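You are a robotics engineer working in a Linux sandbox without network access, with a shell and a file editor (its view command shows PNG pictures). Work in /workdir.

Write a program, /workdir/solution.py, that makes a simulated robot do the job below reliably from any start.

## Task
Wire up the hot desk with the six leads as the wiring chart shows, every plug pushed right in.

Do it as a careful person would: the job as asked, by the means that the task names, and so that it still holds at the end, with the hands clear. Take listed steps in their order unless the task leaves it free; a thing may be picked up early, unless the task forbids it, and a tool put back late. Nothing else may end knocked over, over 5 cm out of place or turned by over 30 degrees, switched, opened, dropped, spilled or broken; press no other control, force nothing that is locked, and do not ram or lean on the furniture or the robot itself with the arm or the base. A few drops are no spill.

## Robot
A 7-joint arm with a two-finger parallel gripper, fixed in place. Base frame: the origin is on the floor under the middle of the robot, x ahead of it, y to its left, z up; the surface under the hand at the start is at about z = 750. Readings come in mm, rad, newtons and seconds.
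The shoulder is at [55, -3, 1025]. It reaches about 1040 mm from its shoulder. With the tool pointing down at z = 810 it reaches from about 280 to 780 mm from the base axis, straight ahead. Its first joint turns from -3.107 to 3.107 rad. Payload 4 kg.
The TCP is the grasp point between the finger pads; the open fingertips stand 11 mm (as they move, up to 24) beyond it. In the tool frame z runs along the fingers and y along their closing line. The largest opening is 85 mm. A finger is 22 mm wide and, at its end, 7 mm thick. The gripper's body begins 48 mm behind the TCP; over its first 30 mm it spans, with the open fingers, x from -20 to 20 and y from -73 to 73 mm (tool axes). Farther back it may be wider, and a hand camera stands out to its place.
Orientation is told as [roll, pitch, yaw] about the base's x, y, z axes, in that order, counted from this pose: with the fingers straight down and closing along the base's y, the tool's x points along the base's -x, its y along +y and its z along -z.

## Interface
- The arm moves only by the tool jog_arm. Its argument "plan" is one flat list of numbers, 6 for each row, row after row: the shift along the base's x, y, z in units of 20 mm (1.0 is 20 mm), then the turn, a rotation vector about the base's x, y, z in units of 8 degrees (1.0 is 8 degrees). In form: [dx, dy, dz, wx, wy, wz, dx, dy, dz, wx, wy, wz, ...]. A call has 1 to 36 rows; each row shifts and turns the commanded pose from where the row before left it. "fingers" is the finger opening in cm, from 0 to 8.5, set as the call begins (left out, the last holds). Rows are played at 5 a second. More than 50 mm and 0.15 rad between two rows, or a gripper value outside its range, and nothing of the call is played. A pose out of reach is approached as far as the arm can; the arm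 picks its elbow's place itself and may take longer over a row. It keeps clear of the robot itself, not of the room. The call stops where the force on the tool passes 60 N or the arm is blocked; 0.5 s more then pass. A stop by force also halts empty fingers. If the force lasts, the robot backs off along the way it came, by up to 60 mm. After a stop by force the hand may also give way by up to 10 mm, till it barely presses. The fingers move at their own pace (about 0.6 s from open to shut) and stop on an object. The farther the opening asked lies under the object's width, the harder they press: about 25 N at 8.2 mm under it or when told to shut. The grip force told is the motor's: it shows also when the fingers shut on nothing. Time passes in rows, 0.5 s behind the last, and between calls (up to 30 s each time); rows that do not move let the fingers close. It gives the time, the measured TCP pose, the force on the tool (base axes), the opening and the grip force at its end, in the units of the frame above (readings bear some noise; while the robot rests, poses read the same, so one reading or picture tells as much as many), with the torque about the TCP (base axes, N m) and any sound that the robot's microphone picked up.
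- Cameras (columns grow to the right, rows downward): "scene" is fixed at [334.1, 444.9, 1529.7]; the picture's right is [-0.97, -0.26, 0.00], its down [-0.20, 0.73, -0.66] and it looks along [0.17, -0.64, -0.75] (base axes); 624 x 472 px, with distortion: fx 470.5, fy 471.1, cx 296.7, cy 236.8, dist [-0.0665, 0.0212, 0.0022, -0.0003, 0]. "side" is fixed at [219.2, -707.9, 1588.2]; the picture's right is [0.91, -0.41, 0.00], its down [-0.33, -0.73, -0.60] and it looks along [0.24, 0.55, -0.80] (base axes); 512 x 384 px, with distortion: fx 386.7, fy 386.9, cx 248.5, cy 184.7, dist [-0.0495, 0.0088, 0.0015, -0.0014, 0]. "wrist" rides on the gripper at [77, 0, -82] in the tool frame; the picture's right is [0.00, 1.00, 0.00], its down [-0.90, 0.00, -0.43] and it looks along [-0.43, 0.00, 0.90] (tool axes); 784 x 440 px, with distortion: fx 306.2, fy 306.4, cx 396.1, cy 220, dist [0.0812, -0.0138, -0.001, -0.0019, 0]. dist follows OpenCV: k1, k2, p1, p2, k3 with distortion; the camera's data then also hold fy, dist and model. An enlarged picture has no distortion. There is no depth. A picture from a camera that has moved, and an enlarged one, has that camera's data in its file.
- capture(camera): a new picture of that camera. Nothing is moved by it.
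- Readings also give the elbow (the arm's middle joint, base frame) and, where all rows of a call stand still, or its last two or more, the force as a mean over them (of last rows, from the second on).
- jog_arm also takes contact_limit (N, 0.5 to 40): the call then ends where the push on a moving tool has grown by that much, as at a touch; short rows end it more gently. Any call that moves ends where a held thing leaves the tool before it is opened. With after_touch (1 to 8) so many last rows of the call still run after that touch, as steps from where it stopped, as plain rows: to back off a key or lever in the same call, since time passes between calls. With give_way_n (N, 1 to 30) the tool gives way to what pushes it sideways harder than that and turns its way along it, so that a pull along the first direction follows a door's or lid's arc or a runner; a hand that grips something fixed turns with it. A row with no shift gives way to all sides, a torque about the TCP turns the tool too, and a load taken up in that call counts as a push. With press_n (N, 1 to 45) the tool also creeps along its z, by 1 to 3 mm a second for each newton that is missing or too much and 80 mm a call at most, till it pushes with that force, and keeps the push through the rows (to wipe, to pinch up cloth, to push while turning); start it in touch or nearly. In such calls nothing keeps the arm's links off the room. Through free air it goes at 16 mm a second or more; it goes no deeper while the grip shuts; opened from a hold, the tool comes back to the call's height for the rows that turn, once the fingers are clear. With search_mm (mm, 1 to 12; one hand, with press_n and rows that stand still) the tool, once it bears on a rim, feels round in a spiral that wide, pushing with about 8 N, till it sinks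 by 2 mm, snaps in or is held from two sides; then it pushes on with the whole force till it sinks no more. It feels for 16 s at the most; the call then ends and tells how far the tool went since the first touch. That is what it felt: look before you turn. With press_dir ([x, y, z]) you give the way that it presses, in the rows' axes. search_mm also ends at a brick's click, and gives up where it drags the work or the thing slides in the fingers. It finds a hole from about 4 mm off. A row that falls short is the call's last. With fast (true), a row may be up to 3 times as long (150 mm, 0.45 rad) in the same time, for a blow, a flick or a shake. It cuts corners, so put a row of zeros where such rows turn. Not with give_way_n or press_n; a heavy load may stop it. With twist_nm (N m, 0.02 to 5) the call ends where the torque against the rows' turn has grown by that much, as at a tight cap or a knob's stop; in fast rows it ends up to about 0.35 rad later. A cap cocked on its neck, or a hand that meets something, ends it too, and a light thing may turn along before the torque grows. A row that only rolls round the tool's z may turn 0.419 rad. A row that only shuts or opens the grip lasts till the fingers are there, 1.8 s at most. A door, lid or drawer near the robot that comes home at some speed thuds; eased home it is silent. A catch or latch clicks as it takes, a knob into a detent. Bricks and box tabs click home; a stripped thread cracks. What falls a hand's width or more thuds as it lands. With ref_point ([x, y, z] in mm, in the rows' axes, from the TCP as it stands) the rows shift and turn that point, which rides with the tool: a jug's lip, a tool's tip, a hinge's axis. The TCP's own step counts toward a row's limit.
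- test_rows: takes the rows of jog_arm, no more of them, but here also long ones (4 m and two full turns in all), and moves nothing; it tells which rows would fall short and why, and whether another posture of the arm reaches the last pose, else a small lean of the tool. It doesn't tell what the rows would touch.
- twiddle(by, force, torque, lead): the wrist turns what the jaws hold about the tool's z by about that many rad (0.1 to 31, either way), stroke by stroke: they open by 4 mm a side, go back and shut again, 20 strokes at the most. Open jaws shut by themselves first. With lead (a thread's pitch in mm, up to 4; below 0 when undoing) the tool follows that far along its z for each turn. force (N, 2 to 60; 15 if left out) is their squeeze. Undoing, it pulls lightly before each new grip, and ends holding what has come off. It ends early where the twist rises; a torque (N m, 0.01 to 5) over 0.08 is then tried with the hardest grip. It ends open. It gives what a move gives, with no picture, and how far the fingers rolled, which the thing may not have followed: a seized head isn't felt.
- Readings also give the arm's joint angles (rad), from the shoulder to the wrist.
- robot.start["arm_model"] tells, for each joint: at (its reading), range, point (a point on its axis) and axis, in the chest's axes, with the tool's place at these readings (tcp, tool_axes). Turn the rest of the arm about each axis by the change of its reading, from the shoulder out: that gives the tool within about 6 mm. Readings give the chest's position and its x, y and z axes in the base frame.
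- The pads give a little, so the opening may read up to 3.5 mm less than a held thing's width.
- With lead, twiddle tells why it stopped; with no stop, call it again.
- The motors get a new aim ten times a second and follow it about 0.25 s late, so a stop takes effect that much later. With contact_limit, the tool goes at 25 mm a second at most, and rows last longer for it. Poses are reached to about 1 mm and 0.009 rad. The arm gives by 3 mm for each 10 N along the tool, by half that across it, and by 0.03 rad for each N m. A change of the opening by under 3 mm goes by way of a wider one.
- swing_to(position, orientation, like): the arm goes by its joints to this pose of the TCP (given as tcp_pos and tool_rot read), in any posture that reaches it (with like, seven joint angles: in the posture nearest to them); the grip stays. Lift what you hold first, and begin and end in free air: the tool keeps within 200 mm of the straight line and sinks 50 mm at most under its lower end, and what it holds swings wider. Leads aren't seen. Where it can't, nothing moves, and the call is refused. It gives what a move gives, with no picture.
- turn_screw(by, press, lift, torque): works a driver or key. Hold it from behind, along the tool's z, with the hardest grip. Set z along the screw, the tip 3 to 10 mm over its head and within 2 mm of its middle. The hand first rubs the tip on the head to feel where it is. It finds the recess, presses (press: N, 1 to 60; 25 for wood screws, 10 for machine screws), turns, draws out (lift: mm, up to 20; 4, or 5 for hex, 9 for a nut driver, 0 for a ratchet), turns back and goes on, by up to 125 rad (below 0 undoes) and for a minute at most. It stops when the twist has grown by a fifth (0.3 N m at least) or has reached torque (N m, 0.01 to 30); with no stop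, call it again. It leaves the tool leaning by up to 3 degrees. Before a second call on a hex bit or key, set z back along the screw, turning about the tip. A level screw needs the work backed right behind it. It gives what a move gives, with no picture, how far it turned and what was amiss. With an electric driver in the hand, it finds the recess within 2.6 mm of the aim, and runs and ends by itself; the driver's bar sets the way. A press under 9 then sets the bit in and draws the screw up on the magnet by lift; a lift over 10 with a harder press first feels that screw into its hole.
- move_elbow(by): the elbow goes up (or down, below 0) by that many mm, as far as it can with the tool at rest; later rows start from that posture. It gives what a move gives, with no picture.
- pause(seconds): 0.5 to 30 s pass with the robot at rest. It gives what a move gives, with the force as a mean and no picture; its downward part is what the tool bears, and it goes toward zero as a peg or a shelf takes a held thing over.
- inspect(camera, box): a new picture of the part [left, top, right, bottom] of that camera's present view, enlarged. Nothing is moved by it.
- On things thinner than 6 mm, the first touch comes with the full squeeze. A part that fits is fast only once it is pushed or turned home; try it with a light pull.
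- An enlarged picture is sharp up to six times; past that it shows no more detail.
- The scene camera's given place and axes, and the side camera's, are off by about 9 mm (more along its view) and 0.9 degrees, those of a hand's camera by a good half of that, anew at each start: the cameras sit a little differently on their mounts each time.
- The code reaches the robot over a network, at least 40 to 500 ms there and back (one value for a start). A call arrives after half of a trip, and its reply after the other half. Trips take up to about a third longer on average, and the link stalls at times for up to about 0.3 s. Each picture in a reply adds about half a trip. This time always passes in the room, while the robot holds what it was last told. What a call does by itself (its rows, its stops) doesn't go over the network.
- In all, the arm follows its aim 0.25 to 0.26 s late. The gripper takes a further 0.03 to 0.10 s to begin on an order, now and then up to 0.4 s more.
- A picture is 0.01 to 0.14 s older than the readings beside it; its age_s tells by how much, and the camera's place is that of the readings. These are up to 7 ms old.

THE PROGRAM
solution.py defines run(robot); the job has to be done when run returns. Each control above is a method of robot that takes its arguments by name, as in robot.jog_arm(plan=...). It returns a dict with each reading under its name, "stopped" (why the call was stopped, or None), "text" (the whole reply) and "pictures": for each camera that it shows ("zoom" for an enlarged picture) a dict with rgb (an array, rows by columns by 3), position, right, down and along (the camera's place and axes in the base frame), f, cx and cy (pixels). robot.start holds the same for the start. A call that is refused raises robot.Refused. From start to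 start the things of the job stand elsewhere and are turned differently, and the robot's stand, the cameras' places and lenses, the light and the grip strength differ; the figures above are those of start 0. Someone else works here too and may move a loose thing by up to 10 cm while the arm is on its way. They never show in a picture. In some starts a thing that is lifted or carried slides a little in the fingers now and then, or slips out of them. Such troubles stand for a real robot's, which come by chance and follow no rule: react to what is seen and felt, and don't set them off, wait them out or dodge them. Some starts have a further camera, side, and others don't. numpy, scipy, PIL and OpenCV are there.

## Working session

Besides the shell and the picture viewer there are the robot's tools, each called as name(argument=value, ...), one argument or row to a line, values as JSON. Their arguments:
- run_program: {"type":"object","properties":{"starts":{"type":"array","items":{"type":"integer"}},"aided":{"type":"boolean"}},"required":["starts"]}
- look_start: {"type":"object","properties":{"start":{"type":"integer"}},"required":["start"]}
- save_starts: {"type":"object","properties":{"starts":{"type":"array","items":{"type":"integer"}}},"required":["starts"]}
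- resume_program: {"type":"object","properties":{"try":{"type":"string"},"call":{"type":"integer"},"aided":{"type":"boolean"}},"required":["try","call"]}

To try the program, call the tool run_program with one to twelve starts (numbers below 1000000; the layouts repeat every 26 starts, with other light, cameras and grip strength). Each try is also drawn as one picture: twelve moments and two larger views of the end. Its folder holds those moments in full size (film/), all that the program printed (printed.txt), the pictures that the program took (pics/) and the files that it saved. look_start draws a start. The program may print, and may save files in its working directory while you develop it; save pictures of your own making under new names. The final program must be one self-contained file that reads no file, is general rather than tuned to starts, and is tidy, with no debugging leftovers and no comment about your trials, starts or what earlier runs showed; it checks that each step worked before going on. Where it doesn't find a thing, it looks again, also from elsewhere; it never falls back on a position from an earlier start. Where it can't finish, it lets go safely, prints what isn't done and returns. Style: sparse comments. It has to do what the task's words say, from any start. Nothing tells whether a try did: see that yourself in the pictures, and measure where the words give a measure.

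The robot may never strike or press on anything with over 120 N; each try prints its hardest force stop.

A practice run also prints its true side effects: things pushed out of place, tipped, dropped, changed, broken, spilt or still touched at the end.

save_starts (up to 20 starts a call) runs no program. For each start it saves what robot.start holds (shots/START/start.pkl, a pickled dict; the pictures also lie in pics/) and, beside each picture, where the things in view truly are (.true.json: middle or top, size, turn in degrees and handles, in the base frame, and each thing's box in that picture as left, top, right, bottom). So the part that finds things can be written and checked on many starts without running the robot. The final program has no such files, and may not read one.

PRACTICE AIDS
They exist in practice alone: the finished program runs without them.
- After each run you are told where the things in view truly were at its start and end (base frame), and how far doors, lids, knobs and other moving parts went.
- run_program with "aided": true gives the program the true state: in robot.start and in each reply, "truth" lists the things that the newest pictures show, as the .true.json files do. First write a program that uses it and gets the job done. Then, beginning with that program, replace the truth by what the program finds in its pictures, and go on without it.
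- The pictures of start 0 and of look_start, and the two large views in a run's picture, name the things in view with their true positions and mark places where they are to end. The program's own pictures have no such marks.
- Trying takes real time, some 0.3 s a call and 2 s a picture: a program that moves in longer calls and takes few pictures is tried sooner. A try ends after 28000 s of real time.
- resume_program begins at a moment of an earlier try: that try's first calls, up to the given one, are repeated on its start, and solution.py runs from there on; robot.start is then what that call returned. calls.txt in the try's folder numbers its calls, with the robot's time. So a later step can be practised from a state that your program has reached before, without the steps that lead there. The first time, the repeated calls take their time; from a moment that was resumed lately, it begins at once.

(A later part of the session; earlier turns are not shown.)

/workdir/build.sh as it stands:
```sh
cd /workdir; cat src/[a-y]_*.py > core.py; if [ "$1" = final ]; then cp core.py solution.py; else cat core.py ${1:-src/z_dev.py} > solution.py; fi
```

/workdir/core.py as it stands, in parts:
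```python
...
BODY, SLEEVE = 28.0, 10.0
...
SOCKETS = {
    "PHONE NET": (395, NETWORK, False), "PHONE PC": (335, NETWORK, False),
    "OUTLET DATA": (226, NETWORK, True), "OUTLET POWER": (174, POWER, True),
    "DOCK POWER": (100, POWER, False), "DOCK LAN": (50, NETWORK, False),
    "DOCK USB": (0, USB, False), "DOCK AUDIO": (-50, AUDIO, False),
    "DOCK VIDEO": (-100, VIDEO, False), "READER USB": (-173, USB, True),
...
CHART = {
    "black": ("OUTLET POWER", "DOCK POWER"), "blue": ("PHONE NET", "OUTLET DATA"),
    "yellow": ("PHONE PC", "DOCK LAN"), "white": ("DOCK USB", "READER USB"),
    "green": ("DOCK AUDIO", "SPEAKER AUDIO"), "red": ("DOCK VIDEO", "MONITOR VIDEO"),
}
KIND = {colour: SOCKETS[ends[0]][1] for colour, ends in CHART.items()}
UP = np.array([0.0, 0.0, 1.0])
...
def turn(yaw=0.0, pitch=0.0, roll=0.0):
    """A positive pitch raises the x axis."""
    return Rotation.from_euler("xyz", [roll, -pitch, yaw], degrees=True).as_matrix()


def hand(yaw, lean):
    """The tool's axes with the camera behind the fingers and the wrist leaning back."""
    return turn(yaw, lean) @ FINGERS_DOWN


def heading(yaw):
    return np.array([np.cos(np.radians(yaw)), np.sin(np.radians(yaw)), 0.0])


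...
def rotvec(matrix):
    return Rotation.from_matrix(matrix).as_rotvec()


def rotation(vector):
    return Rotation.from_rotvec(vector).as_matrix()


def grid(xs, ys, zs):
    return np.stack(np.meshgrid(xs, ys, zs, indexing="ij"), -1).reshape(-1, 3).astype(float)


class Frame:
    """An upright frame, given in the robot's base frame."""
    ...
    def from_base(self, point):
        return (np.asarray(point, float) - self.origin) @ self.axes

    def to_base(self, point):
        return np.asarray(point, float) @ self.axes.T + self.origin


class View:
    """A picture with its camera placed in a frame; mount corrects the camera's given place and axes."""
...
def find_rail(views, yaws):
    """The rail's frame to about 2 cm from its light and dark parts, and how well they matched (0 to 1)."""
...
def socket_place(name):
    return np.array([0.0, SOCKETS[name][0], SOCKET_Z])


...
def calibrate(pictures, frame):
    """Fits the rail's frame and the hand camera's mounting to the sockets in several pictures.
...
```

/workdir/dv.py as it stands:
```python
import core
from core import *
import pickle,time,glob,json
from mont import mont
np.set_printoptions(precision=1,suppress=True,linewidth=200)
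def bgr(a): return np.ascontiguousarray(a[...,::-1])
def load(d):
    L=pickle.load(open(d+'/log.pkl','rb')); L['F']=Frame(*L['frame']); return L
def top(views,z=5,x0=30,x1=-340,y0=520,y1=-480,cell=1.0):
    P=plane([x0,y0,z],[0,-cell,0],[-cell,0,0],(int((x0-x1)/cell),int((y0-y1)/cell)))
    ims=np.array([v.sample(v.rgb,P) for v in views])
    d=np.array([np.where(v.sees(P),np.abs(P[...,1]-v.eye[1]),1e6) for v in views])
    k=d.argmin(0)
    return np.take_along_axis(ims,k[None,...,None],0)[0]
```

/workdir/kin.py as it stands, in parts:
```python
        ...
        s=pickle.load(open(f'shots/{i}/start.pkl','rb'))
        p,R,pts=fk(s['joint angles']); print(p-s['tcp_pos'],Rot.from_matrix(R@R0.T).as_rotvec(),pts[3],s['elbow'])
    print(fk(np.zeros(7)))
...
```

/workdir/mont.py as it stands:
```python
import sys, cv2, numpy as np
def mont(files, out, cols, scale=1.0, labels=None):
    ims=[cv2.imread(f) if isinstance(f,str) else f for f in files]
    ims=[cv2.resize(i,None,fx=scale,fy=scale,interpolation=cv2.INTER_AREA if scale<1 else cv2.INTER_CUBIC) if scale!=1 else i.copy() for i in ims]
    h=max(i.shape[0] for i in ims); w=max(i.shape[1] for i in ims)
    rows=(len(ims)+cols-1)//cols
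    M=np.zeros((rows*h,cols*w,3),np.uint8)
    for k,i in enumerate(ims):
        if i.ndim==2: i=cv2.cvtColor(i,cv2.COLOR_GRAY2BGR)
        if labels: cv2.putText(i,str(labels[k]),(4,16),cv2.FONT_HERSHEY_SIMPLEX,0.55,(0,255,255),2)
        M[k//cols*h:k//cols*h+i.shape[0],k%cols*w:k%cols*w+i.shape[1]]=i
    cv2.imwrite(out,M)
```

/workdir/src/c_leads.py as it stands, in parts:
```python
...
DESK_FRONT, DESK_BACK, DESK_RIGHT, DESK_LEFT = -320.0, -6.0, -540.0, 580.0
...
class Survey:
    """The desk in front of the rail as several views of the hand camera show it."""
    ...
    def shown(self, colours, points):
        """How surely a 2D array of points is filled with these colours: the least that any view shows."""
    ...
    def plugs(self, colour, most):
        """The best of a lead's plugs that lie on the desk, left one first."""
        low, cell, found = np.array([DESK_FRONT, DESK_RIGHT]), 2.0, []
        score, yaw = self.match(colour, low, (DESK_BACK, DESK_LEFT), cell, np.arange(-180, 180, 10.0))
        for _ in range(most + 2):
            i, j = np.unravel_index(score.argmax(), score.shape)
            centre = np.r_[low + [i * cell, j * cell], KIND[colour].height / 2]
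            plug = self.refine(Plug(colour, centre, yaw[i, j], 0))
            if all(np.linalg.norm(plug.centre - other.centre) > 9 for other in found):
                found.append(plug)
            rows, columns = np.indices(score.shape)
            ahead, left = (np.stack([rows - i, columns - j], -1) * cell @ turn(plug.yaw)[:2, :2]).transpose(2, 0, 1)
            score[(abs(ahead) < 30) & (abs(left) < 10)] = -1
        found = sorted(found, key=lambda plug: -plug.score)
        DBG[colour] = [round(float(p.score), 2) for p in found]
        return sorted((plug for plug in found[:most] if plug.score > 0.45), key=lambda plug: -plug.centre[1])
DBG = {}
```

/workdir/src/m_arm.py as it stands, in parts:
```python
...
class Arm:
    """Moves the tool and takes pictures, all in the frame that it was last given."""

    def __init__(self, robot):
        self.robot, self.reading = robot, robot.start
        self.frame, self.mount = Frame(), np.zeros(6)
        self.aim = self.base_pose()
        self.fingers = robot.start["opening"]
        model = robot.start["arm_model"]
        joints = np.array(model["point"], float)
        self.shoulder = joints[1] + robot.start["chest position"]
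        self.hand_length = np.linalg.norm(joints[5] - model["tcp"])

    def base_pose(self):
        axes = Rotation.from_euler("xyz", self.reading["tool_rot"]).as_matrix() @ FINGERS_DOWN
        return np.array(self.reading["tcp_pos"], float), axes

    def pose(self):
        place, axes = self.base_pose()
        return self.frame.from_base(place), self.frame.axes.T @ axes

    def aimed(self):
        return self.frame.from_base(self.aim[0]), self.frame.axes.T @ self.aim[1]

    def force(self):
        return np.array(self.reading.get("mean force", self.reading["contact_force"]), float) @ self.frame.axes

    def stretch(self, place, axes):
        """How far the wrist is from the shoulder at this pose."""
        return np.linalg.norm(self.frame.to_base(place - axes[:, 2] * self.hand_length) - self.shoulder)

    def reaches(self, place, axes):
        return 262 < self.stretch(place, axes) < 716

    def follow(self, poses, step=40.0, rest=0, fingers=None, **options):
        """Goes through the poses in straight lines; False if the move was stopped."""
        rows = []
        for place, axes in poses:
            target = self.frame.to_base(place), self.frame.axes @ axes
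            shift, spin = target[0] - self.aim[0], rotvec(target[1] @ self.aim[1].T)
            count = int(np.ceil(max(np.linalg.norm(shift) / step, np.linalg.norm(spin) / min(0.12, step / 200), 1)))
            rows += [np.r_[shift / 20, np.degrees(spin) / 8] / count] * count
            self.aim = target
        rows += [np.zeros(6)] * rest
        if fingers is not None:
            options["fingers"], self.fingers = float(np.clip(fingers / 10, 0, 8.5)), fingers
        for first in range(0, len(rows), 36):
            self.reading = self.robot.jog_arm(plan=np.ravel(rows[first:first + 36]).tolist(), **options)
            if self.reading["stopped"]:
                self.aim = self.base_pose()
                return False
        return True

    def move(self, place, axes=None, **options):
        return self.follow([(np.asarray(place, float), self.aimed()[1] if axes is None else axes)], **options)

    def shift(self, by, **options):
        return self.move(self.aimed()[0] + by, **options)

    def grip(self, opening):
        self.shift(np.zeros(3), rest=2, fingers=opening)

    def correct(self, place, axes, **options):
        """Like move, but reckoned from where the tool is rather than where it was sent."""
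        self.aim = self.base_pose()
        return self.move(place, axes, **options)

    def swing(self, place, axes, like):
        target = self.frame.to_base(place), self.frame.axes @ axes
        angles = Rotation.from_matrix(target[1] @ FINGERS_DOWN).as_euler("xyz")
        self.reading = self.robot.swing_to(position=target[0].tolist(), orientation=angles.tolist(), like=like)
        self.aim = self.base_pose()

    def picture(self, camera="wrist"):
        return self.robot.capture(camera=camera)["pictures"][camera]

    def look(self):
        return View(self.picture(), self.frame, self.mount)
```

View /workdir/v/t.png

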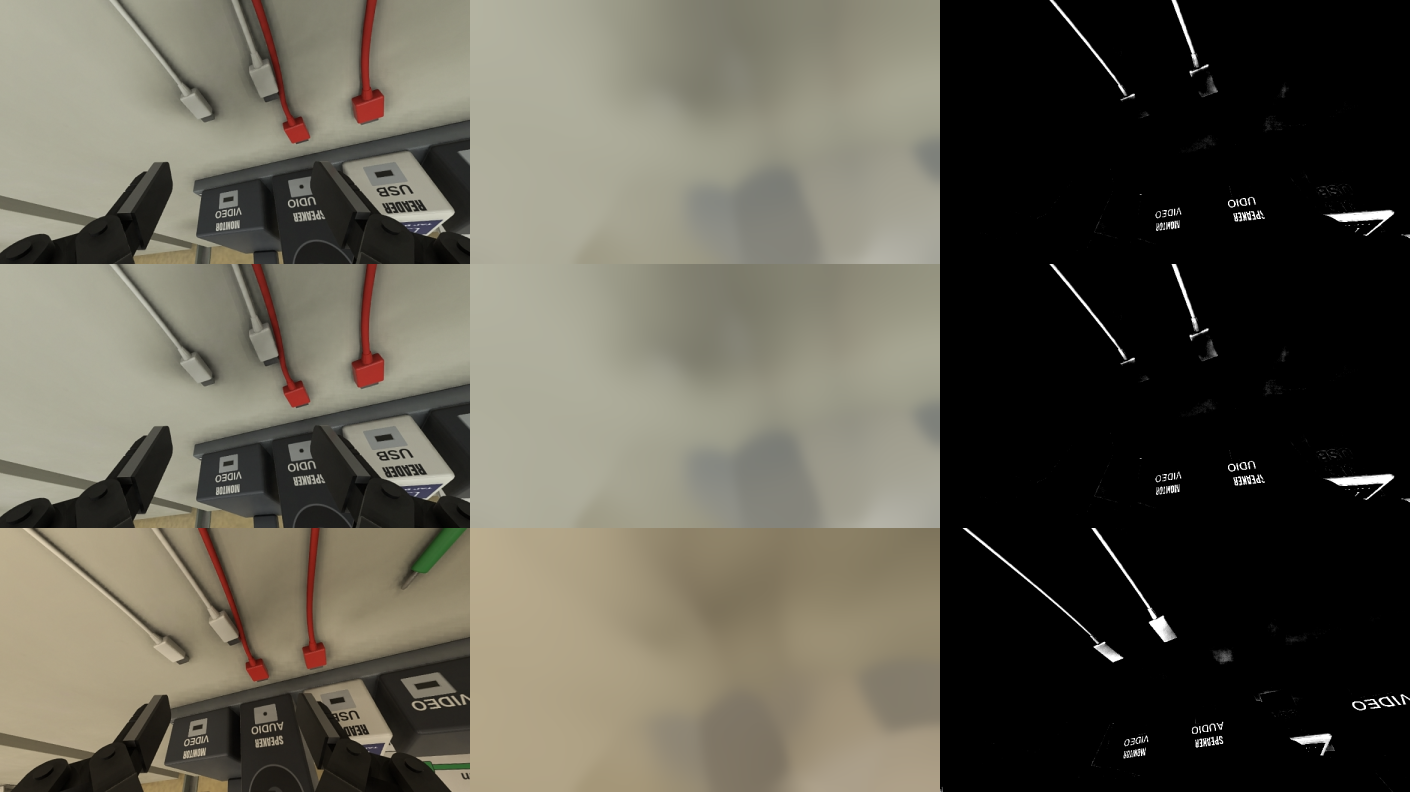

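```bash
cd /workdir && sed -i 's/plug.score > 0.45/plug.score > 0.58/' src/c_leads.py && cat > src/d_hand.py <<'E'

# ---------------------------------------------------------------- the hand's shape

PAD, FINGERTIP, FINGER = 11.0, 23.7, 7.0
CAMERA = np.array([77.0, 0.0, -81.0])
# x, y and z ranges of the rail, its devices, the phone, the speaker, the screen and the chart
FIXTURES = np.array([
    [[-4, 200], [-411, 461], [0, 20]], [[0, 200], [-395, 443], [0, 84]],
    [[30, 200], [277, 443], [0, 110]], [[5, 200], [380, 443], [0, 140]],
    [[0, 200], [-288, -218], [0, 150]], [[90, 200], [-570, -130], [0, 700]], [[150, 400], [-570, 600], [0, 700]],
], float)


def block(xs, ys, zs):
    return grid(*[np.linspace(low, high, int((high - low) / 14) + 2) for low, high in (xs, ys, zs)])


def hand_points(opening):
    """Points that fill the hand, in the tool's frame."""
    gap = opening / 2
    half = np.vstack([
        block((-PAD, PAD), (gap, gap + FINGER), (5, FINGERTIP)), block((-13, 13), (gap, gap + 16), (-15, 5)),
        block((-16, 16), (gap, gap + 32), (-35, -15)), block((-20, 20), (0, 68), (-78, -45)),
        block((-52, 45), (0, 45), (-310, -76)), block((45, 83), (0, 45), (-100, -81))])
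    return np.vstack([half, half * [1, -1, 1]])


def clears_fixtures(points, margin):
    inside = (points[:, None] > FIXTURES[..., 0] - margin) & (points[:, None] < FIXTURES[..., 1] + margin)
    return not inside.all(2).any()


def pinch_pose(place, yaw, lean):
    """The tool's pose with the fingertips just over the desk and their front edge at a place on it."""
    sin, cos = np.sin(np.radians(lean)), np.cos(np.radians(lean))
    tcp = np.r_[place[:2], 0.8 + PAD * abs(sin) + FINGERTIP * cos] - heading(yaw) * (PAD * cos + FINGERTIP * sin)
    return tcp, hand(yaw, lean)


def grasp_pose(plug, lean):
    return pinch_pose(plug.centre + heading(plug.yaw) * (BODY / 2 - 4.5), plug.yaw, lean)


class Hold:
    """Where a plug's centre and axes lie in the tool's frame."""

    def __init__(self, centre, axes):
        self.centre, self.axes = centre, axes

    @classmethod
    def of(cls, plug, place, axes):
        return cls((plug.centre - place) @ axes, axes.T @ turn(plug.yaw))

    def tool_pose(self, centre, yaw=0.0):
        axes = turn(yaw) @ self.axes.T
        return np.asarray(centre, float) - axes @ self.centre, axes

    def plug_pose(self, place, axes):
        return place + axes @ self.centre, axes @ self.axes


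def crowding(survey, place, axes, width, opening):
    """How much of other things is where the fingers would come down and close, in mm squared."""
    cell, sides = 1.5, np.arange(width / 2 + 2.5, opening / 2 + FINGER + 1.6, 1.5)
    along, ahead = axes[:, 2], np.cross(axes[:, 1], UP)
    lengths = np.arange(-PAD - 1, PAD + 1.1, cell) / abs(along[2])
    footprint = lengths[:, None, None] * ahead + np.r_[-sides, sides][None, :, None] * axes[:, 1]
    filled = np.zeros(footprint.shape[:2])
    for height in (2.5, 6, 10, 15, 20, 25, 30, 35, 40):
        points = footprint + place + along * (height - place[2]) / along[2]
        for colours in [CHART] if height < 3 else [[colour] for colour in CHART]:
            filled = np.maximum(filled, survey.shown(colours, points) * (points[..., 0] < DESK_BACK - 4))
    return float(np.sum(filled > 0.5) * cell ** 2)
E
python3 - <<'E'
s=open('/workdir/src/m_arm.py').read()
s=s.replace('''    def reaches(self, place, axes):
        return 262 < self.stretch(place, axes) < 716
''','''    def reaches(self, place, axes):
        return 265 < self.stretch(place, axes) < 716

    def fits(self, place, axes, opening):
        """Whether the arm can take this pose without touching the rail."""
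        return self.reaches(place, axes) and clears_fixtures(place + hand_points(opening) @ axes.T, 1.5)
''')
s=s.replace('''            if self.reading["stopped"]:
                self.aim = self.base_pose()
                return False
''','''            self.sounds += str(self.reading.get("heard", ""))
            if self.reading["stopped"] or "out of reach" in self.reading["text"]:
                log("short:", self.reading["stopped"] or self.reading["text"][-150:], self.pose()[0], np.round(self.reading["joint angles"], 2).tolist())
                self.aim = self.base_pose()
                return False
''')
s=s.replace('''        self.fingers = robot.start["opening"]
''','''        self.sounds = ""
''').replace('''options["fingers"], self.fingers = float(np.clip(fingers / 10, 0, 8.5)), fingers''','''options["fingers"] = float(np.clip(fingers / 10, 0, 8.5))''')
s=s.replace('''    def look(self):
        return View(self.picture(), self.frame, self.mount)
''','''    def look(self):
        return View(self.picture(), self.frame, self.mount)

    def look_closely(self, box):
        return View(self.robot.inspect(camera="wrist", box=box)["pictures"]["zoom"], self.frame, self.mount)
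''')
open('/workdir/src/m_arm.py','w').write(s)
E
cat > src/p_job.py <<'E'

# ---------------------------------------------------------------- the job

LANE, CARRY_Z = -85.0, 68.0
SOCKET_VIEWS = ((-110, 380, 85, -10, 22), (-100, 230, 90, 30, 5), (-110, 130, 85, -30, 20),
                (-90, 0, 95, 0, 0), (-110, -150, 85, 25, 25), (-110, -260, 90, -25, 25))
SURVEY_PLACES = (340, 140, -60, -260)


class Job:
    def __init__(self, robot):
        self.robot, self.arm = robot, Arm(robot)
        self.wired = set()

    def take_posture(self):
        arm = self.arm
        shoulder = arm.frame.from_base(arm.shoulder)
        for distance in (470, 510, 440):
            place = np.array([-170, shoulder[1] - np.sqrt(max(distance ** 2 - (shoulder[0] + 170) ** 2, 1e4)), 230])
            x, y, _ = arm.frame.to_base(place) - arm.shoulder
            bearing = np.arctan2(y, x)
            like = [bearing + 0.3, 0.45, 0.45, 1.6, 2.7, -1.15, 0.4 - bearing + np.radians(arm.frame.yaw)]
            try:
                arm.swing(place, hand(0, 0), [float(angle) for angle in like])
            except self.robot.Refused as e:
                log("refused", e)
                arm.move(place, hand(0, 0))
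                continue
            joints = arm.reading["joint angles"]
            log("posture", np.round(joints, 2).tolist())
            if joints[1] > 0 and joints[3] > 0 and joints[4] > 1 and joints[5] < 0:
                return True
        return False

    def locate_rail(self):
        arm = self.arm
        arm.frame, _ = find_rail([View(self.robot.start["pictures"]["scene"], Frame())], np.arange(-75, 76, 3.0))
        self.take_posture()
        pictures = []
        for x, y, z, yaw, lean in SOCKET_VIEWS[::-1]:
            while y < 0 and not arm.reaches(np.array([x, y, z]), hand(yaw, lean)):
                y += 10
            arm.move([x, y, z], hand(yaw, lean), rest=3)
            pictures.append(arm.picture())
        arm.frame, arm.mount, agreeing = calibrate(pictures, arm.frame)
        log("cal", arm.frame.origin, round(arm.frame.yaw, 2), arm.mount[:3], np.degrees(arm.mount[3:]), agreeing, "shoulder", arm.frame.from_base(arm.shoulder))
        keep("cal", frame=(*arm.frame.origin, arm.frame.yaw), mount=arm.mount)

    def view_from(self, x, y, z):
        """A view down on the desk, with the hand leaning as little as the arm's reach allows."""
        place = np.array([x, y, z], float)
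        lean = next((lean for lean in range(0, 45, 5) if self.arm.reaches(place, hand(0, lean))), 0)
        self.arm.move(place, hand(0, lean), rest=3, fingers=85)
        return self.arm.look()

    def survey(self):
        places = SURVEY_PLACES if self.arm.pose()[0][1] > 40 else SURVEY_PLACES[::-1]
        views = [self.view_from(-140, y, 210) for y in places]
        keep("survey", pictures=[v.picture for v in views], wired=set(self.wired))
        return Survey(views)

    def lean_for(self, plug, name):
        """A lean of the hand with which the plug can be both picked up and put into its socket."""
        width = KIND[plug.colour].width
        for lean in (15, 20, 10, 25, 30, 5, 35, 40, 45):
            place, axes = grasp_pose(plug, lean)
            seated = Hold.of(plug, place, axes).tool_pose(socket_place(name) - [BODY / 2, 0, 0])
            if self.arm.fits(place, axes, width + 9) and self.arm.fits(*seated, width):
                return lean
        return None

    def pick(self, plug, lean):
        arm, width = self.arm, KIND[plug.colour].width
        place, axes = grasp_pose(plug, lean)
        arm.move(place - axes[:, 2] * 65, axes, rest=1, fingers=width + 9)
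        arm.move(place - axes[:, 2] * 16, step=12, rest=2, contact_limit=8)
        arm.correct(place, axes, step=3, rest=1, contact_limit=5)
        at = arm.pose()
        arm.shift(np.zeros(3), rest=3, fingers=0)
        log("pick", plug.colour, plug.centre, round(plug.yaw), "lean", lean, "err", at[0] - place, "open", arm.reading["opening"])
        if not -1.2 < arm.reading["opening"] - width < 1.2:
            return None
        return Hold.of(plug, *arm.pose())

    def let_go(self, opening):
        arm = self.arm
        arm.grip(opening)
        arm.shift(-arm.aimed()[1][:, 2] * 25, step=12)
        arm.move([min(arm.aimed()[0][0], LANE), arm.aimed()[0][1], 130])

    def zoom(self, tag, colour, hold):
        arm = self.arm
        place, axes = arm.pose()
        view = arm.look_closely([306, 240, 486, 341])
        keep("zoom", tag=tag, colour=colour, picture=view.picture, pose=(place, axes), hold=(hold.centre, hold.axes), truth=TRUTH.get("last"), opening=arm.reading["opening"])

    def settle(self, place, axes):
        arm = self.arm
        for _ in range(4):
            at, turned = arm.pose()
            miss, spin = place - at, rotvec(axes @ turned.T)
            if np.abs(miss[1:]).max() < 0.5 and np.linalg.norm(spin) < 0.012:
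                break
            aim = arm.aimed()
            arm.move(aim[0] + 0.8 * miss, rotation(0.8 * spin) @ aim[1], rest=2)

    def plug_in(self, plug, name, lean):
        arm, kind = self.arm, KIND[plug.colour]
        hold = self.pick(plug, lean)
        if hold is None:
            self.let_go(kind.width + 9)
            return False
        self.zoom("desk", plug.colour, hold)
        socket = socket_place(name)
        before = socket - [BODY / 2 + kind.tip + 5, 0, 0]
        lifted = hold.tool_pose(np.r_[plug.centre[:2], CARRY_Z], plug.yaw)
        over = hold.tool_pose(np.r_[before[:2], CARRY_Z])
        path = [lifted, (np.r_[LANE, lifted[0][1:]], lifted[1]), (np.r_[LANE, over[0][1:]], over[1]), over, hold.tool_pose(before)]
        if not arm.follow(path, step=20, rest=2):
            self.let_go(kind.width + 9)
            return False
        self.settle(*hold.tool_pose(before))
        self.zoom("before", plug.colour, hold)
        arm.sounds = ""
        err = hold.plug_pose(*arm.pose())[0] - before
        arm.shift([kind.tip + 5 + 8, 0, 0], step=1.5, rest=1, contact_limit=22)
        centre = hold.plug_pose(*arm.pose())[0]
        log("push", name, "err", err, "at", centre - socket + [BODY / 2, 0, 0], arm.force(), repr(arm.sounds), np.round(arm.reading["joint angles"], 1).tolist())
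        self.zoom("in", plug.colour, hold)
        done = "snap" in arm.sounds
        if not done:
            arm.move(*hold.tool_pose(before))
            arm.move(*hold.tool_pose([-90, before[1], 10]))
        self.let_go(kind.width + 9)
        return done

    def wire(self):
        order = ORDER
        for _ in range(18):
            left = [c for c in order if not set(CHART[c]) <= self.wired]
            if not left:
                break
            survey, options = self.survey(), []
            for colour in left:
                names = [name for name in CHART[colour] if name not in self.wired]
                plugs = survey.plugs(colour, len(names))
                if len(plugs) < len(names):
                    log("missing", colour, DBG[colour])
                    continue
                pairs = sorted(zip(plugs, names), key=lambda pair: -abs(SOCKETS[pair[1]][0] - np.mean([p.centre[1] for p in plugs])))
                found = []
                for plug, name in pairs:
                    lean = self.lean_for(plug, name)
                    w = KIND[colour].width
                    crowd = 999 if lean is None else crowding(survey, *grasp_pose(plug, lean), w, w + 9)
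                    found.append((crowd, plug, name, lean))
                if len(names) == 2:
                    options.append(((found[0][0] > 6) * 2 + (found[1][0] > 6), order.index(colour), found[0]))
                else:
                    options.append(((found[0][0] > 6) * 2.5 - 1, order.index(colour), found[0]))
                log(" ", colour, [(f[0], f[1].centre[:2].round().tolist(), round(f[1].yaw), f[3]) for f in found])
                if options[-1][0] <= 0 and len(self.wired) % 2 == 0 or options[-1][0] < 0:
                    break
            if not options:
                break
            crowd, plug, name, lean = min(options, key=lambda o: o[:2])[2]
            if lean is None:
                break
            if self.plug_in(plug, name, lean):
                self.wired.add(name)
        self.survey()
        log("wired", len(self.wired))
E
cat > src/z_dev.py <<'E'


import pickle
np.set_printoptions(precision=1, suppress=True, linewidth=200)
KEPT, TRUTH, LINES = [], {}, []
ORDER = ["yellow", "blue", "black", "red", "white", "green"]
def log(*a):
    LINES.append(" ".join(str(x) for x in a))
def keep(what, **k):
    KEPT.append(dict(what=what, **k))
def run(robot):
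    count = [0]
    for name in ("jog_arm", "capture", "inspect", "swing_to", "pause", "move_elbow"):
        def wrapped(f=getattr(robot, name), **k):
            r = f(**k); count[0] += 1
            if r.get("truth"): TRUTH["last"] = r["truth"]
            return r
        setattr(robot, name, wrapped)
    global log
    def log(*a):
        LINES.append(f"[{count[0]}] " + " ".join(str(x) for x in a))
    job = Job(robot)
    try:
        job.locate_rail()
        job.wire()
    finally:
        open("log.txt", "w").write("\n".join(LINES))
        for k in KEPT:
            for p in k.get("pictures", []) + ([k["picture"]] if "picture" in k else []):
                if not isinstance(p["rgb"], bytes): p["rgb"] = cv2.imencode(".png", p["rgb"])[1].tobytes()
        pickle.dump(KEPT, open("log.pkl", "wb"))
        print(LINES[-1])
E
bash build.sh; python3 -c "import solution"
```

```text
(no output)
```

run_program(
  starts=[0,2,7],
  aided=true,
)

```text
start 0: the program ran to its end; ended at 310 s after 150 calls; force stops 0; side effects: none; picture: runs/015_start0/film.png
truly, at the start (base frame, mm): black lead middle [368.0, 60.0, 752.0]; black plug middle [490.0, 22.0, 756.0], turned -122.0 degrees; black plug middle [457.0, -32.0, 756.0], turned -122.0 degrees; blue lead middle [424.0, -58.0, 753.0]; blue plug middle [552.0, -88.0, 756.0], turned -120.0 degrees; blue plug middle [520.0, -144.0, 756.0], turned -120.0 degrees; yellow lead middle [426.0, 177.0, 753.0]; yellow plug middle [551.0, 145.0, 756.0], turned -119.0 degrees; yellow plug middle [521.0, 89.0, 756.0], turned -119.0 degrees; white lead middle [344.0, -503.0, 752.0]; white plug middle [470.0, -477.0, 755.0], turned -93.0 degrees; white plug middle [466.0, -541.0, 755.0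], turned -93.0 degrees; green lead middle [402.0, -219.0, 752.0]; green plug middle [533.0, -222.0, 755.0], turned -105.0 degrees; green plug middle [516.0, -284.0, 755.0], turned -105.0 degrees; red lead middle [393.0, -359.0, 753.0]
truly, at the end (base frame, mm): black lead middle [368.0, 60.0, 752.0]; black plug middle [490.0, 22.0, 756.0], turned -122.0 degrees; black plug middle [457.0, -32.0, 756.0], turned -122.0 degrees; blue lead middle [424.0, -58.0, 753.0]; blue plug middle [552.0, -88.0, 756.0], turned -120.0 degrees; blue plug middle [520.0, -144.0, 756.0], turned -120.0 degrees; yellow lead middle [426.0, 177.0, 753.0]; yellow plug middle [551.0, 145.0, 756.0], turned -119.0 degrees; yellow plug middle [521.0, 89.0, 756.0], turned -119.0 degrees; white lead middle [476.0, -317.0, 772.0]; white plug middle [592.0, -225.0, 792.0], turned -90.0 degrees; white plug middle [592.0, -398.0, 792.0], turned -90.0 degrees; green lead middle [476.0, -364.0, 763.0]; green plug middle [561.0, -202.0, 755.0], turned -43.0 degrees; green plug middle [595.0, -478.0, 792.0], turned -90.0 degrees; red lead middle [486.0, -450.0, 772.0]
[150] wired 5

start 2: the program ran to its end; ended at 333 s after 157 calls; force stops 0; side effects: none; picture: runs/015_start2/film.png
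truly, at the start (base frame, mm): black lead middle [180.0, 461.0, 752.0]; black plug middle [245.0, 577.0, 756.0], turned -71.0 degrees; black plug middle [266.0, 517.0, 756.0], turned -71.0 degrees; blue lead middle [268.0, 339.0, 753.0]; blue plug middle [340.0, 447.0, 756.0], turned -48.0 degrees; blue plug middle [383.0, 399.0, 756.0], turned -48.0 degrees; yellow lead middle [96.0, 422.0, 753.0]; yellow plug middle [99.0, 552.0, 756.0], turned -16.0 degrees; yellow plug middle [161.0, 535.0, 756.0], turned -16.0 degrees; white lead middle [571.0, -15.0, 752.0]; white plug middle [615.0, 106.0, 755.0], turned -34.0 degrees; white plug middle [667.0, 69.0, 755.0], turned -34.0 degrees; green lead middle [419.0, 222.0, 752.0]; green plug middle [419.0, 353.0, 755.0], turned -14.0 degrees; green plug middle [481.0, 337.0, 755.0], turned -14.0 degrees; red lead middle [477.0, 112.0, 753.0]
truly, at the end (base frame, mm): black lead middle [379.0, 390.0, 770.0]; black plug middle [384.0, 525.0, 792.0], turned -45.0 degrees; black plug middle [437.0, 472.0, 792.0], turned -45.0 degrees; blue lead middle [268.0, 339.0, 753.0]; blue plug middle [340.0, 447.0, 756.0], turned -48.0 degrees; blue plug middle [383.0, 399.0, 756.0], turned -48.0 degrees; yellow lead middle [301.0, 468.0, 772.0]; yellow plug middle [272.0, 640.0, 792.0], turned -45.0 degrees; yellow plug middle [473.0, 438.0, 792.0], turned -46.0 degrees; white lead middle [571.0, -15.0, 752.0]; white plug middle [615.0, 106.0, 755.0], turned -34.0 degrees; white plug middle [667.0, 69.0, 755.0], turned -34.0 degrees; green lead middle [419.0, 222.0, 752.0]; green plug middle [419.0, 353.0, 755.0], turned -14.0 degrees; green plug middle [481.0, 337.0, 755.0], turned -14.0 degrees; red lead middle [589.0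, 168.0, 773.0]
[157] wired 6

start 7: the program ran to its end; ended at 482 s after 237 calls; force stops 0; side effects: none; picture: runs/015_start7/film.png
truly, at the start (base frame, mm): black lead middle [413.0, -9.0, 752.0]; black plug middle [519.0, 64.0, 756.0], turned -70.0 degrees; black plug middle [541.0, 4.0, 756.0], turned -70.0 degrees; blue lead middle [354.0, -136.0, 754.0]; blue plug middle [453.0, -44.0, 756.0], turned -58.0 degrees; blue plug middle [475.0, -107.0, 756.0], turned -59.0 degrees; yellow lead middle [427.0, 231.0, 753.0]; yellow plug middle [557.0, 241.0, 756.0], turned -100.0 degrees; yellow plug middle [546.0, 178.0, 756.0], turned -100.0 degrees; white lead middle [398.0, -515.0, 752.0]; white plug middle [513.0, -458.0, 755.0], turned -78.0 degrees; white plug middle [527.0, -520.0, 755.0], turned -78.0 degrees; green lead middle [453.0, -300.0, 755.0]; green plug middle [554.0, -221.0, 755.0], turned -66.0 degrees; green plug middle [580.0, -279.0, 755.0], turned -66.0 degrees; red lead middle [298.0, -207.0, 754.0]
truly, at the end (base frame, mm): black lead middle [448.0, -25.0, 761.0]; black plug middle [524.0, 99.0, 756.0], turned -56.0 degrees; black plug middle [593.0, -75.0, 792.0], turned -91.0 degrees; blue lead middle [475.0, 132.0, 773.0]; blue plug middle [594.0, 220.0, 792.0], turned -90.0 degrees; blue plug middle [594.0, 51.0, 793.0], turned -90.0 degrees; yellow lead middle [427.0, 231.0, 753.0]; yellow plug middle [557.0, 241.0, 756.0], turned -100.0 degrees; yellow plug middle [546.0, 178.0, 756.0], turned -100.0 degrees; white lead middle [398.0, -515.0, 752.0]; white plug middle [513.0, -458.0, 755.0], turned -78.0 degrees; white plug middle [527.0, -520.0, 755.0], turned -78.0 degrees; green lead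 middle [480.0, -325.0, 768.0]; green plug middle [595.0, -225.0, 792.0], turned -90.0 degrees; green plug middle [595.0, -428.0, 792.0], turned -90.0 degrees; red lead middle [487.0, -400.0, 772.0]
[237] wired 8
```

```bash
cd /workdir; for s in 0 2 7; do echo "== $s"; cut -c1-210 runs/015_start$s/log.txt | grep -v '^\[[0-9]*\]   ' ; done; tail -7 runs/015_start0/log.txt | cut -c1-200; tail -5 runs/015_start2/log.txt| cut -c1-200;  tail -4 runs/015_start7/log.txt| cut -c1-200
```

```text
== 0
[1] posture [-0.26, 0.47, 0.59, 1.54, 2.87, -1.22, 0.89]
[13] cal [ 606.6 -223.8  749.8] -0.01 [ 6.5  0.3 -9.4] [-0.2  0.  -0.6] 20 shoulder [-551.2  221.1  275. ]
[25] pick white [-136.5 -252.     5. ] -3 lean 15 err [ 0.2 -0.1  0.3] open 16.5
[30] push DOCK USB err [ 0.7 -0.1  0.4] at [ 0.8 -0.9 -0.2] [-13.    0.5   5.2] 'snap' [-0.1, 0.8, 0.6, 1.6, 2.3, -0.7, 1.1]
[46] pick white [-137.  -301.5    5. ] -70 lean 20 err [ 0.5 -0.6 -0.7] open 16.0
[51] push READER USB err [-0.  -0.5 -0.2] at [-1.6 -1.2  0.3] [-16.7   3.7   6.6] 'snap' [-0.6, 0.9, 0.4, 1.3, 2.4, -0.8, 1.3]
[63] missing green [0.85, 0.56, 0.44, 0.3]
[67] pick red [ -98.  -191.5    5.5] -12 lean 20 err [-0.4 -0.1 -0.9] open 20.4
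[72] push MONITOR VIDEO err [-0.2  0.1 -0.4] at [ 0.3 -1.2 -0.3] [-12.8   5.8   4.5] 'snap' [-0.9, 1.3, 0.4, 0.4, 2.4, -1.3, 1.1]
[88] pick green [-92. -58.   5.] -14 lean 20 err [-0.6 -1.  -0.2] open 9.9
[93] push SPEAKER AUDIO err [-0.3  0.1 -0.4] at [ 0.4 -0.4 -1.3] [-11.5   2.2   2.5] 'snap' [-0.7, 1.0, 0.3, 1.0, 2.5, -1.0, 1.2]
[109] pick red [ -79.  -140.     5.5] 44 lean 15 err [-0.1 -0.2 -0.3] open 20.4
[111] short: stopped in row 8: the held thing left the tool; the commanded pose is now the measured one [ -84.6 -138.6   90.6] [-0.64, 0.83, 0.3, 1.33, 2.58, -1.05, 1.79]
[126] pick red [ -72.  -145.     5.5] 46 lean 15 err [ 0.9  0.6 -0.2] open 20.5
[130] push DOCK VIDEO err [ 0.5 -0.4 -0. ] at [ 1.  -1.3 -0.3] [-11.3   0.2   2.8] 'snap' [-0.4, 0.9, 0.5, 1.4, 2.4, -0.8, 1.1]
[150] wired 5
== 2
[1] posture [0.91, 0.46, 0.6, 1.54, 2.87, -1.22, 0.55]
[13] cal [517.  411.9 749.9] 45.03 [-2.4  4.3  1.9] [ 0.1  0.3 -0. ] 23 shoulder [-618.5   28.7  275. ]
[25] pick black [-102.5  252.5    6. ] -26 lean 15 err [ 0.2  0.5 -0.2] open 11.6
[31] push DOCK POWER err [ 0.5 -0.3  0.2] at [ 0.7 -0.6 -0.2] [-13.   -1.7   3.2] 'snap' [1.3, 0.9, 0.8, 1.6, 2.3, -0.8, 0.5]
[47] pick black [-75.  303.5   6. ] 22 lean 15 err [ 1.3 -1.1  0.3] open 11.5
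[52] push OUTLET POWER err [-0.3 -0.3 -0.1] at [ 2.2  1.3 -0.6] [-9.7  0.4  3.3] 'snap' [1.5, 0.9, 0.8, 1.5, 2.3, -0.8, 0.3]
[68] pick red [-114.  -210.     5.5] 3 lean 15 err [-0.4 -0.1  0.5] open 20.4
[72] push MONITOR VIDEO err [ 0.1 -0.  -0.3] at [ 1.5 -0.5 -0.4] [-7.5  0.9 -1. ] 'snap' [0.4, 1.1, 0.7, 1.0, 2.3, -1.1, 1.1]
[88] pick red [-105.5 -148.5    5.5] 52 lean 15 err [ 0.3  0.6 -0.1] open 20.3
[94] push DOCK VIDEO err [ 0.5 -0.4 -0.3] at [-0.9 -1.   0.1] [-18.5   0.9   6.5] 'snap' [0.9, 0.9, 0.8, 1.5, 2.2, -0.9, 0.9]
[106] missing white [0.77, 0.41, 0.28]
[106] missing green [0.83, 0.42, 0.27]
[110] pick yellow [-166.   338.5    6. ] 30 lean 15 err [0.3 0.2 1.4] open 14.2
[116] push DOCK LAN err [ 0.6 -0.5  0.3] at [ 0.7 -0.5 -0.2] [-13.3   0.9   2.5] 'snap' [1.3, 0.9, 0.8, 1.6, 2.3, -0.8, 0.6]
[132] pick yellow [-177.   313.5    6. ] 80 lean 15 err [0.8 0.6 0.8] open 14.6
[137] push PHONE PC err [ 0.6 -0.  -0.1] at [-0.1  0.4 -0.5] [-16.3  -1.7   4.3] 'snap' [1.7, 1.0, 0.9, 1.2, 2.4, -1.0, -0.0]
[149] missing blue [0.84, 0.46, 0.39]
[149] missing white [0.77, 0.41, 0.29]
[149] missing green [0.83, 0.42, 0.24]
[157] wired 6
== 7
[1] posture [-0.21, 0.48, 0.64, 1.52, 2.84, -1.23, 0.9]
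[13] cal [ 607.  -175.1  749.9] -0.01 [4.9 3.2 2.4] [-0.1 -0.1  0.2] 18 shoulder [-548.9  170.   274.9]
[25] pick black [-63.5 179.5   6. ] 20 lean 15 err [ 1.3 -0.   0. ] open 11.7
[30] push DOCK POWER err [ 0.2  0.  -0.1] at [2.4 0.6 0.1] [-7.5 -1.7  3. ] 'snap' [0.2, 0.7, 0.6, 1.8, 2.3, -0.6, 0.9]
[46] pick black [-86. 241.   6.] 26 lean 15 err [-0.5 -1.7  0.3] open 11.5
[51] push OUTLET POWER err [-0.6 -0.2  0.3] at [ 1.7  1.4 -0.7] [-11.2   1.    4.7] 'snap' [0.4, 0.7, 0.7, 1.8, 2.3, -0.6, 0.7]
[67] pick blue [-156.   129.5    6. ] 32 lean 15 err [0.8 1.4 0.2] open 14.4
[73] push PHONE NET err [-0.1  0.1 -0. ] at [-0.4  0.2 -0.1] [-16.4  -3.2   6.1] 'snap' [0.9, 0.9, 0.8, 1.6, 2.3, -0.7, 0.2]
[89] pick red [-216.    29.5    5.5] -82 lean 15 err [0.6 1.1 0.7] open 20.3
[95] push MONITOR VIDEO err [ 0.7  0.1 -0.1] at [-1.3 -1.2 -0.7] [-13.5   4.2   2.1] 'snap' [-0.7, 1.2, 0.8, 0.6, 2.2, -1.3, 1.1]
[107] missing blue [0.56, 0.41, 0.37]
[107] missing red [0.41, 0.34, 0.3]
[107] missing white [0.55, 0.26]
[111] pick green [ -28. -105.    5.] 24 lean 20 err [-0.8  0.1 -0.3] open 10.2
[116] push SPEAKER AUDIO err [-0.7 -0.2  0.4] at [-0.1 -0.9 -0.8] [-11.1   2.4   1.2] 'snap' [-0.4, 1.0, 0.7, 1.2, 2.1, -1.1, 1.4]
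[128] missing white [0.46, 0.41]
[132] pick green [-53.5 -45.5   5. ] 23 lean 15 err [-0.3  0.7  0.3] open 10.0
[136] push DOCK AUDIO err [-0.8  0.3  0.1] at [ 1.  -0.7 -0.8] [-13.8   1.6   4.7] 'snap' [0.0, 0.9, 0.8, 1.6, 2.1, -0.9, 1.2]
[152] pick red [-118.  -119.     5.5] 20 lean 15 err [-0.2  1.  -0.5] open 20.2
[154] short: stopped in row 8: the held thing left the tool; the commanded pose is now the measured one [ -93.6 -120.2   88.5] [-0.26, 0.78, 0.74, 1.65, 2.2, -0.99, 1.76]
[169] pick red [-108.  -117.     5.5] 23 lean 15 err [0.3 0.1 0. ] open 20.3
[173] push DOCK VIDEO err [ 0.4 -0.3  0.2] at [-0.1  0.2 -0.1] [-17.3   3.    3.5] 'snap' [-0.1, 0.9, 0.8, 1.5, 2.1, -0.9, 1.3]
[185] missing white [0.81, 0.47, 0.43]
[189] pick blue [-35.  165.5   6. ] -17 lean 15 err [-1.5  0.5  0.6] open 14.4
[194] short: stopped in row 14: the force on the tool changed by as much as was asked; the commanded pose now lies on the row's line, as far along as the tool got [-33.3 228.3  63.3] [0.69, 0.8, 0.9, 1.88, 2.09
[194] push OUTLET DATA err [0.1 0.5 0.3] at [-11.5   1.3  -0.9] [-1.7  0.8 -0.6] '' [0.7, 0.8, 0.9, 1.9, 2.1, -0.7, 0.8]
[208] missing yellow [0.86, 0.56, 0.4, 0.35]
[208] missing white [0.82, 0.46, 0.43]
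[212] pick blue [-83.5 209.5   6. ] -32 lean 15 err [1.3 0.2 0.7] open 14.2
[217] push OUTLET DATA err [ 0.1 -0.  -0.4] at [ 0.6 -0.5  0.2] [-12.5  -0.7   4.3] 'snap' [0.7, 0.8, 0.9, 1.8, 2.1, -0.7, 0.7]
[229] missing yellow [0.86, 0.47, 0.4, 0.38]
[229] missing white [0.81, 0.47]
[237] wired 8
[126] pick red [ -72.  -145.     5.5] 46 lean 15 err [ 0.9  0.6 -0.2] open 20.5
[130] push DOCK VIDEO err [ 0.5 -0.4 -0. ] at [ 1.  -1.3 -0.3] [-11.3   0.2   2.8] 'snap' [-0.4, 0.9, 0.5, 1.4, 2.4, -0.8, 1.1]
[142]   yellow [(56.25, [-86.0, 315.0], -27, 15), (220.5, [-56.0, 371.0], -28, 15)]
[142]   blue [(42.75, [-56.0, 138.0], -30, 15), (56.25, [-88.0, 82.0], -30, 15)]
[142]   black [(85.5, [-150.0, 193.0], -30, 15), (0.0, [-116.0, 248.0], -32, 15)]
[142]   green [(999, [-56.0, 12.0], -140, None)]
[150] wired 5
[137] push PHONE PC err [ 0.6 -0.  -0.1] at [-0.1  0.4 -0.5] [-16.3  -1.7   4.3] 'snap' [1.7, 1.0, 0.9, 1.2, 2.4, -1.0, -0.0]
[149] missing blue [0.84, 0.46, 0.39]
[149] missing white [0.77, 0.41, 0.29]
[149] missing green [0.83, 0.42, 0.24]
[157] wired 6
[217] push OUTLET DATA err [ 0.1 -0.  -0.4] at [ 0.6 -0.5  0.2] [-12.5  -0.7   4.3] 'snap' [0.7, 0.8, 0.9, 1.8, 2.1, -0.7, 0.7]
[229] missing yellow [0.86, 0.47, 0.4, 0.38]
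[229] missing white [0.81, 0.47]
[237] wired 8
```

```bash
cd /workdir && cat >> dv.py <<'E'
def kept(d):
    K=pickle.load(open(d+'/log.pkl','rb'))
    for k in K:
        for p in k.get("pictures", []) + ([k["picture"]] if "picture" in k else []):
            if isinstance(p['rgb'],bytes): p['rgb']=cv2.imdecode(np.frombuffer(p['rgb'],np.uint8),1)
    c=[k for k in K if k['what']=='cal'][-1]
    return K,Frame(*c['frame']),c['mount']
def seq(d,out='v/seq.png',cols=2,scale=0.9,sel=None):
    K,F,m=kept(d); ims=[];lab=[]
    for n,k in enumerate(k for k in K if k['what']=='survey'):
        if sel is not None and n not in sel: continue
        ims.append(bgr(top([View(p,F,m) for p in k['pictures']],x0=50,x1=-275))); lab.append(f"{n} w{len(k['wired'])}")
    mont(ims,out,cols,scale,lab)
E
python3 -c "
from dv import *
seq('runs/015_start7')"
```

```text
(no output)
```

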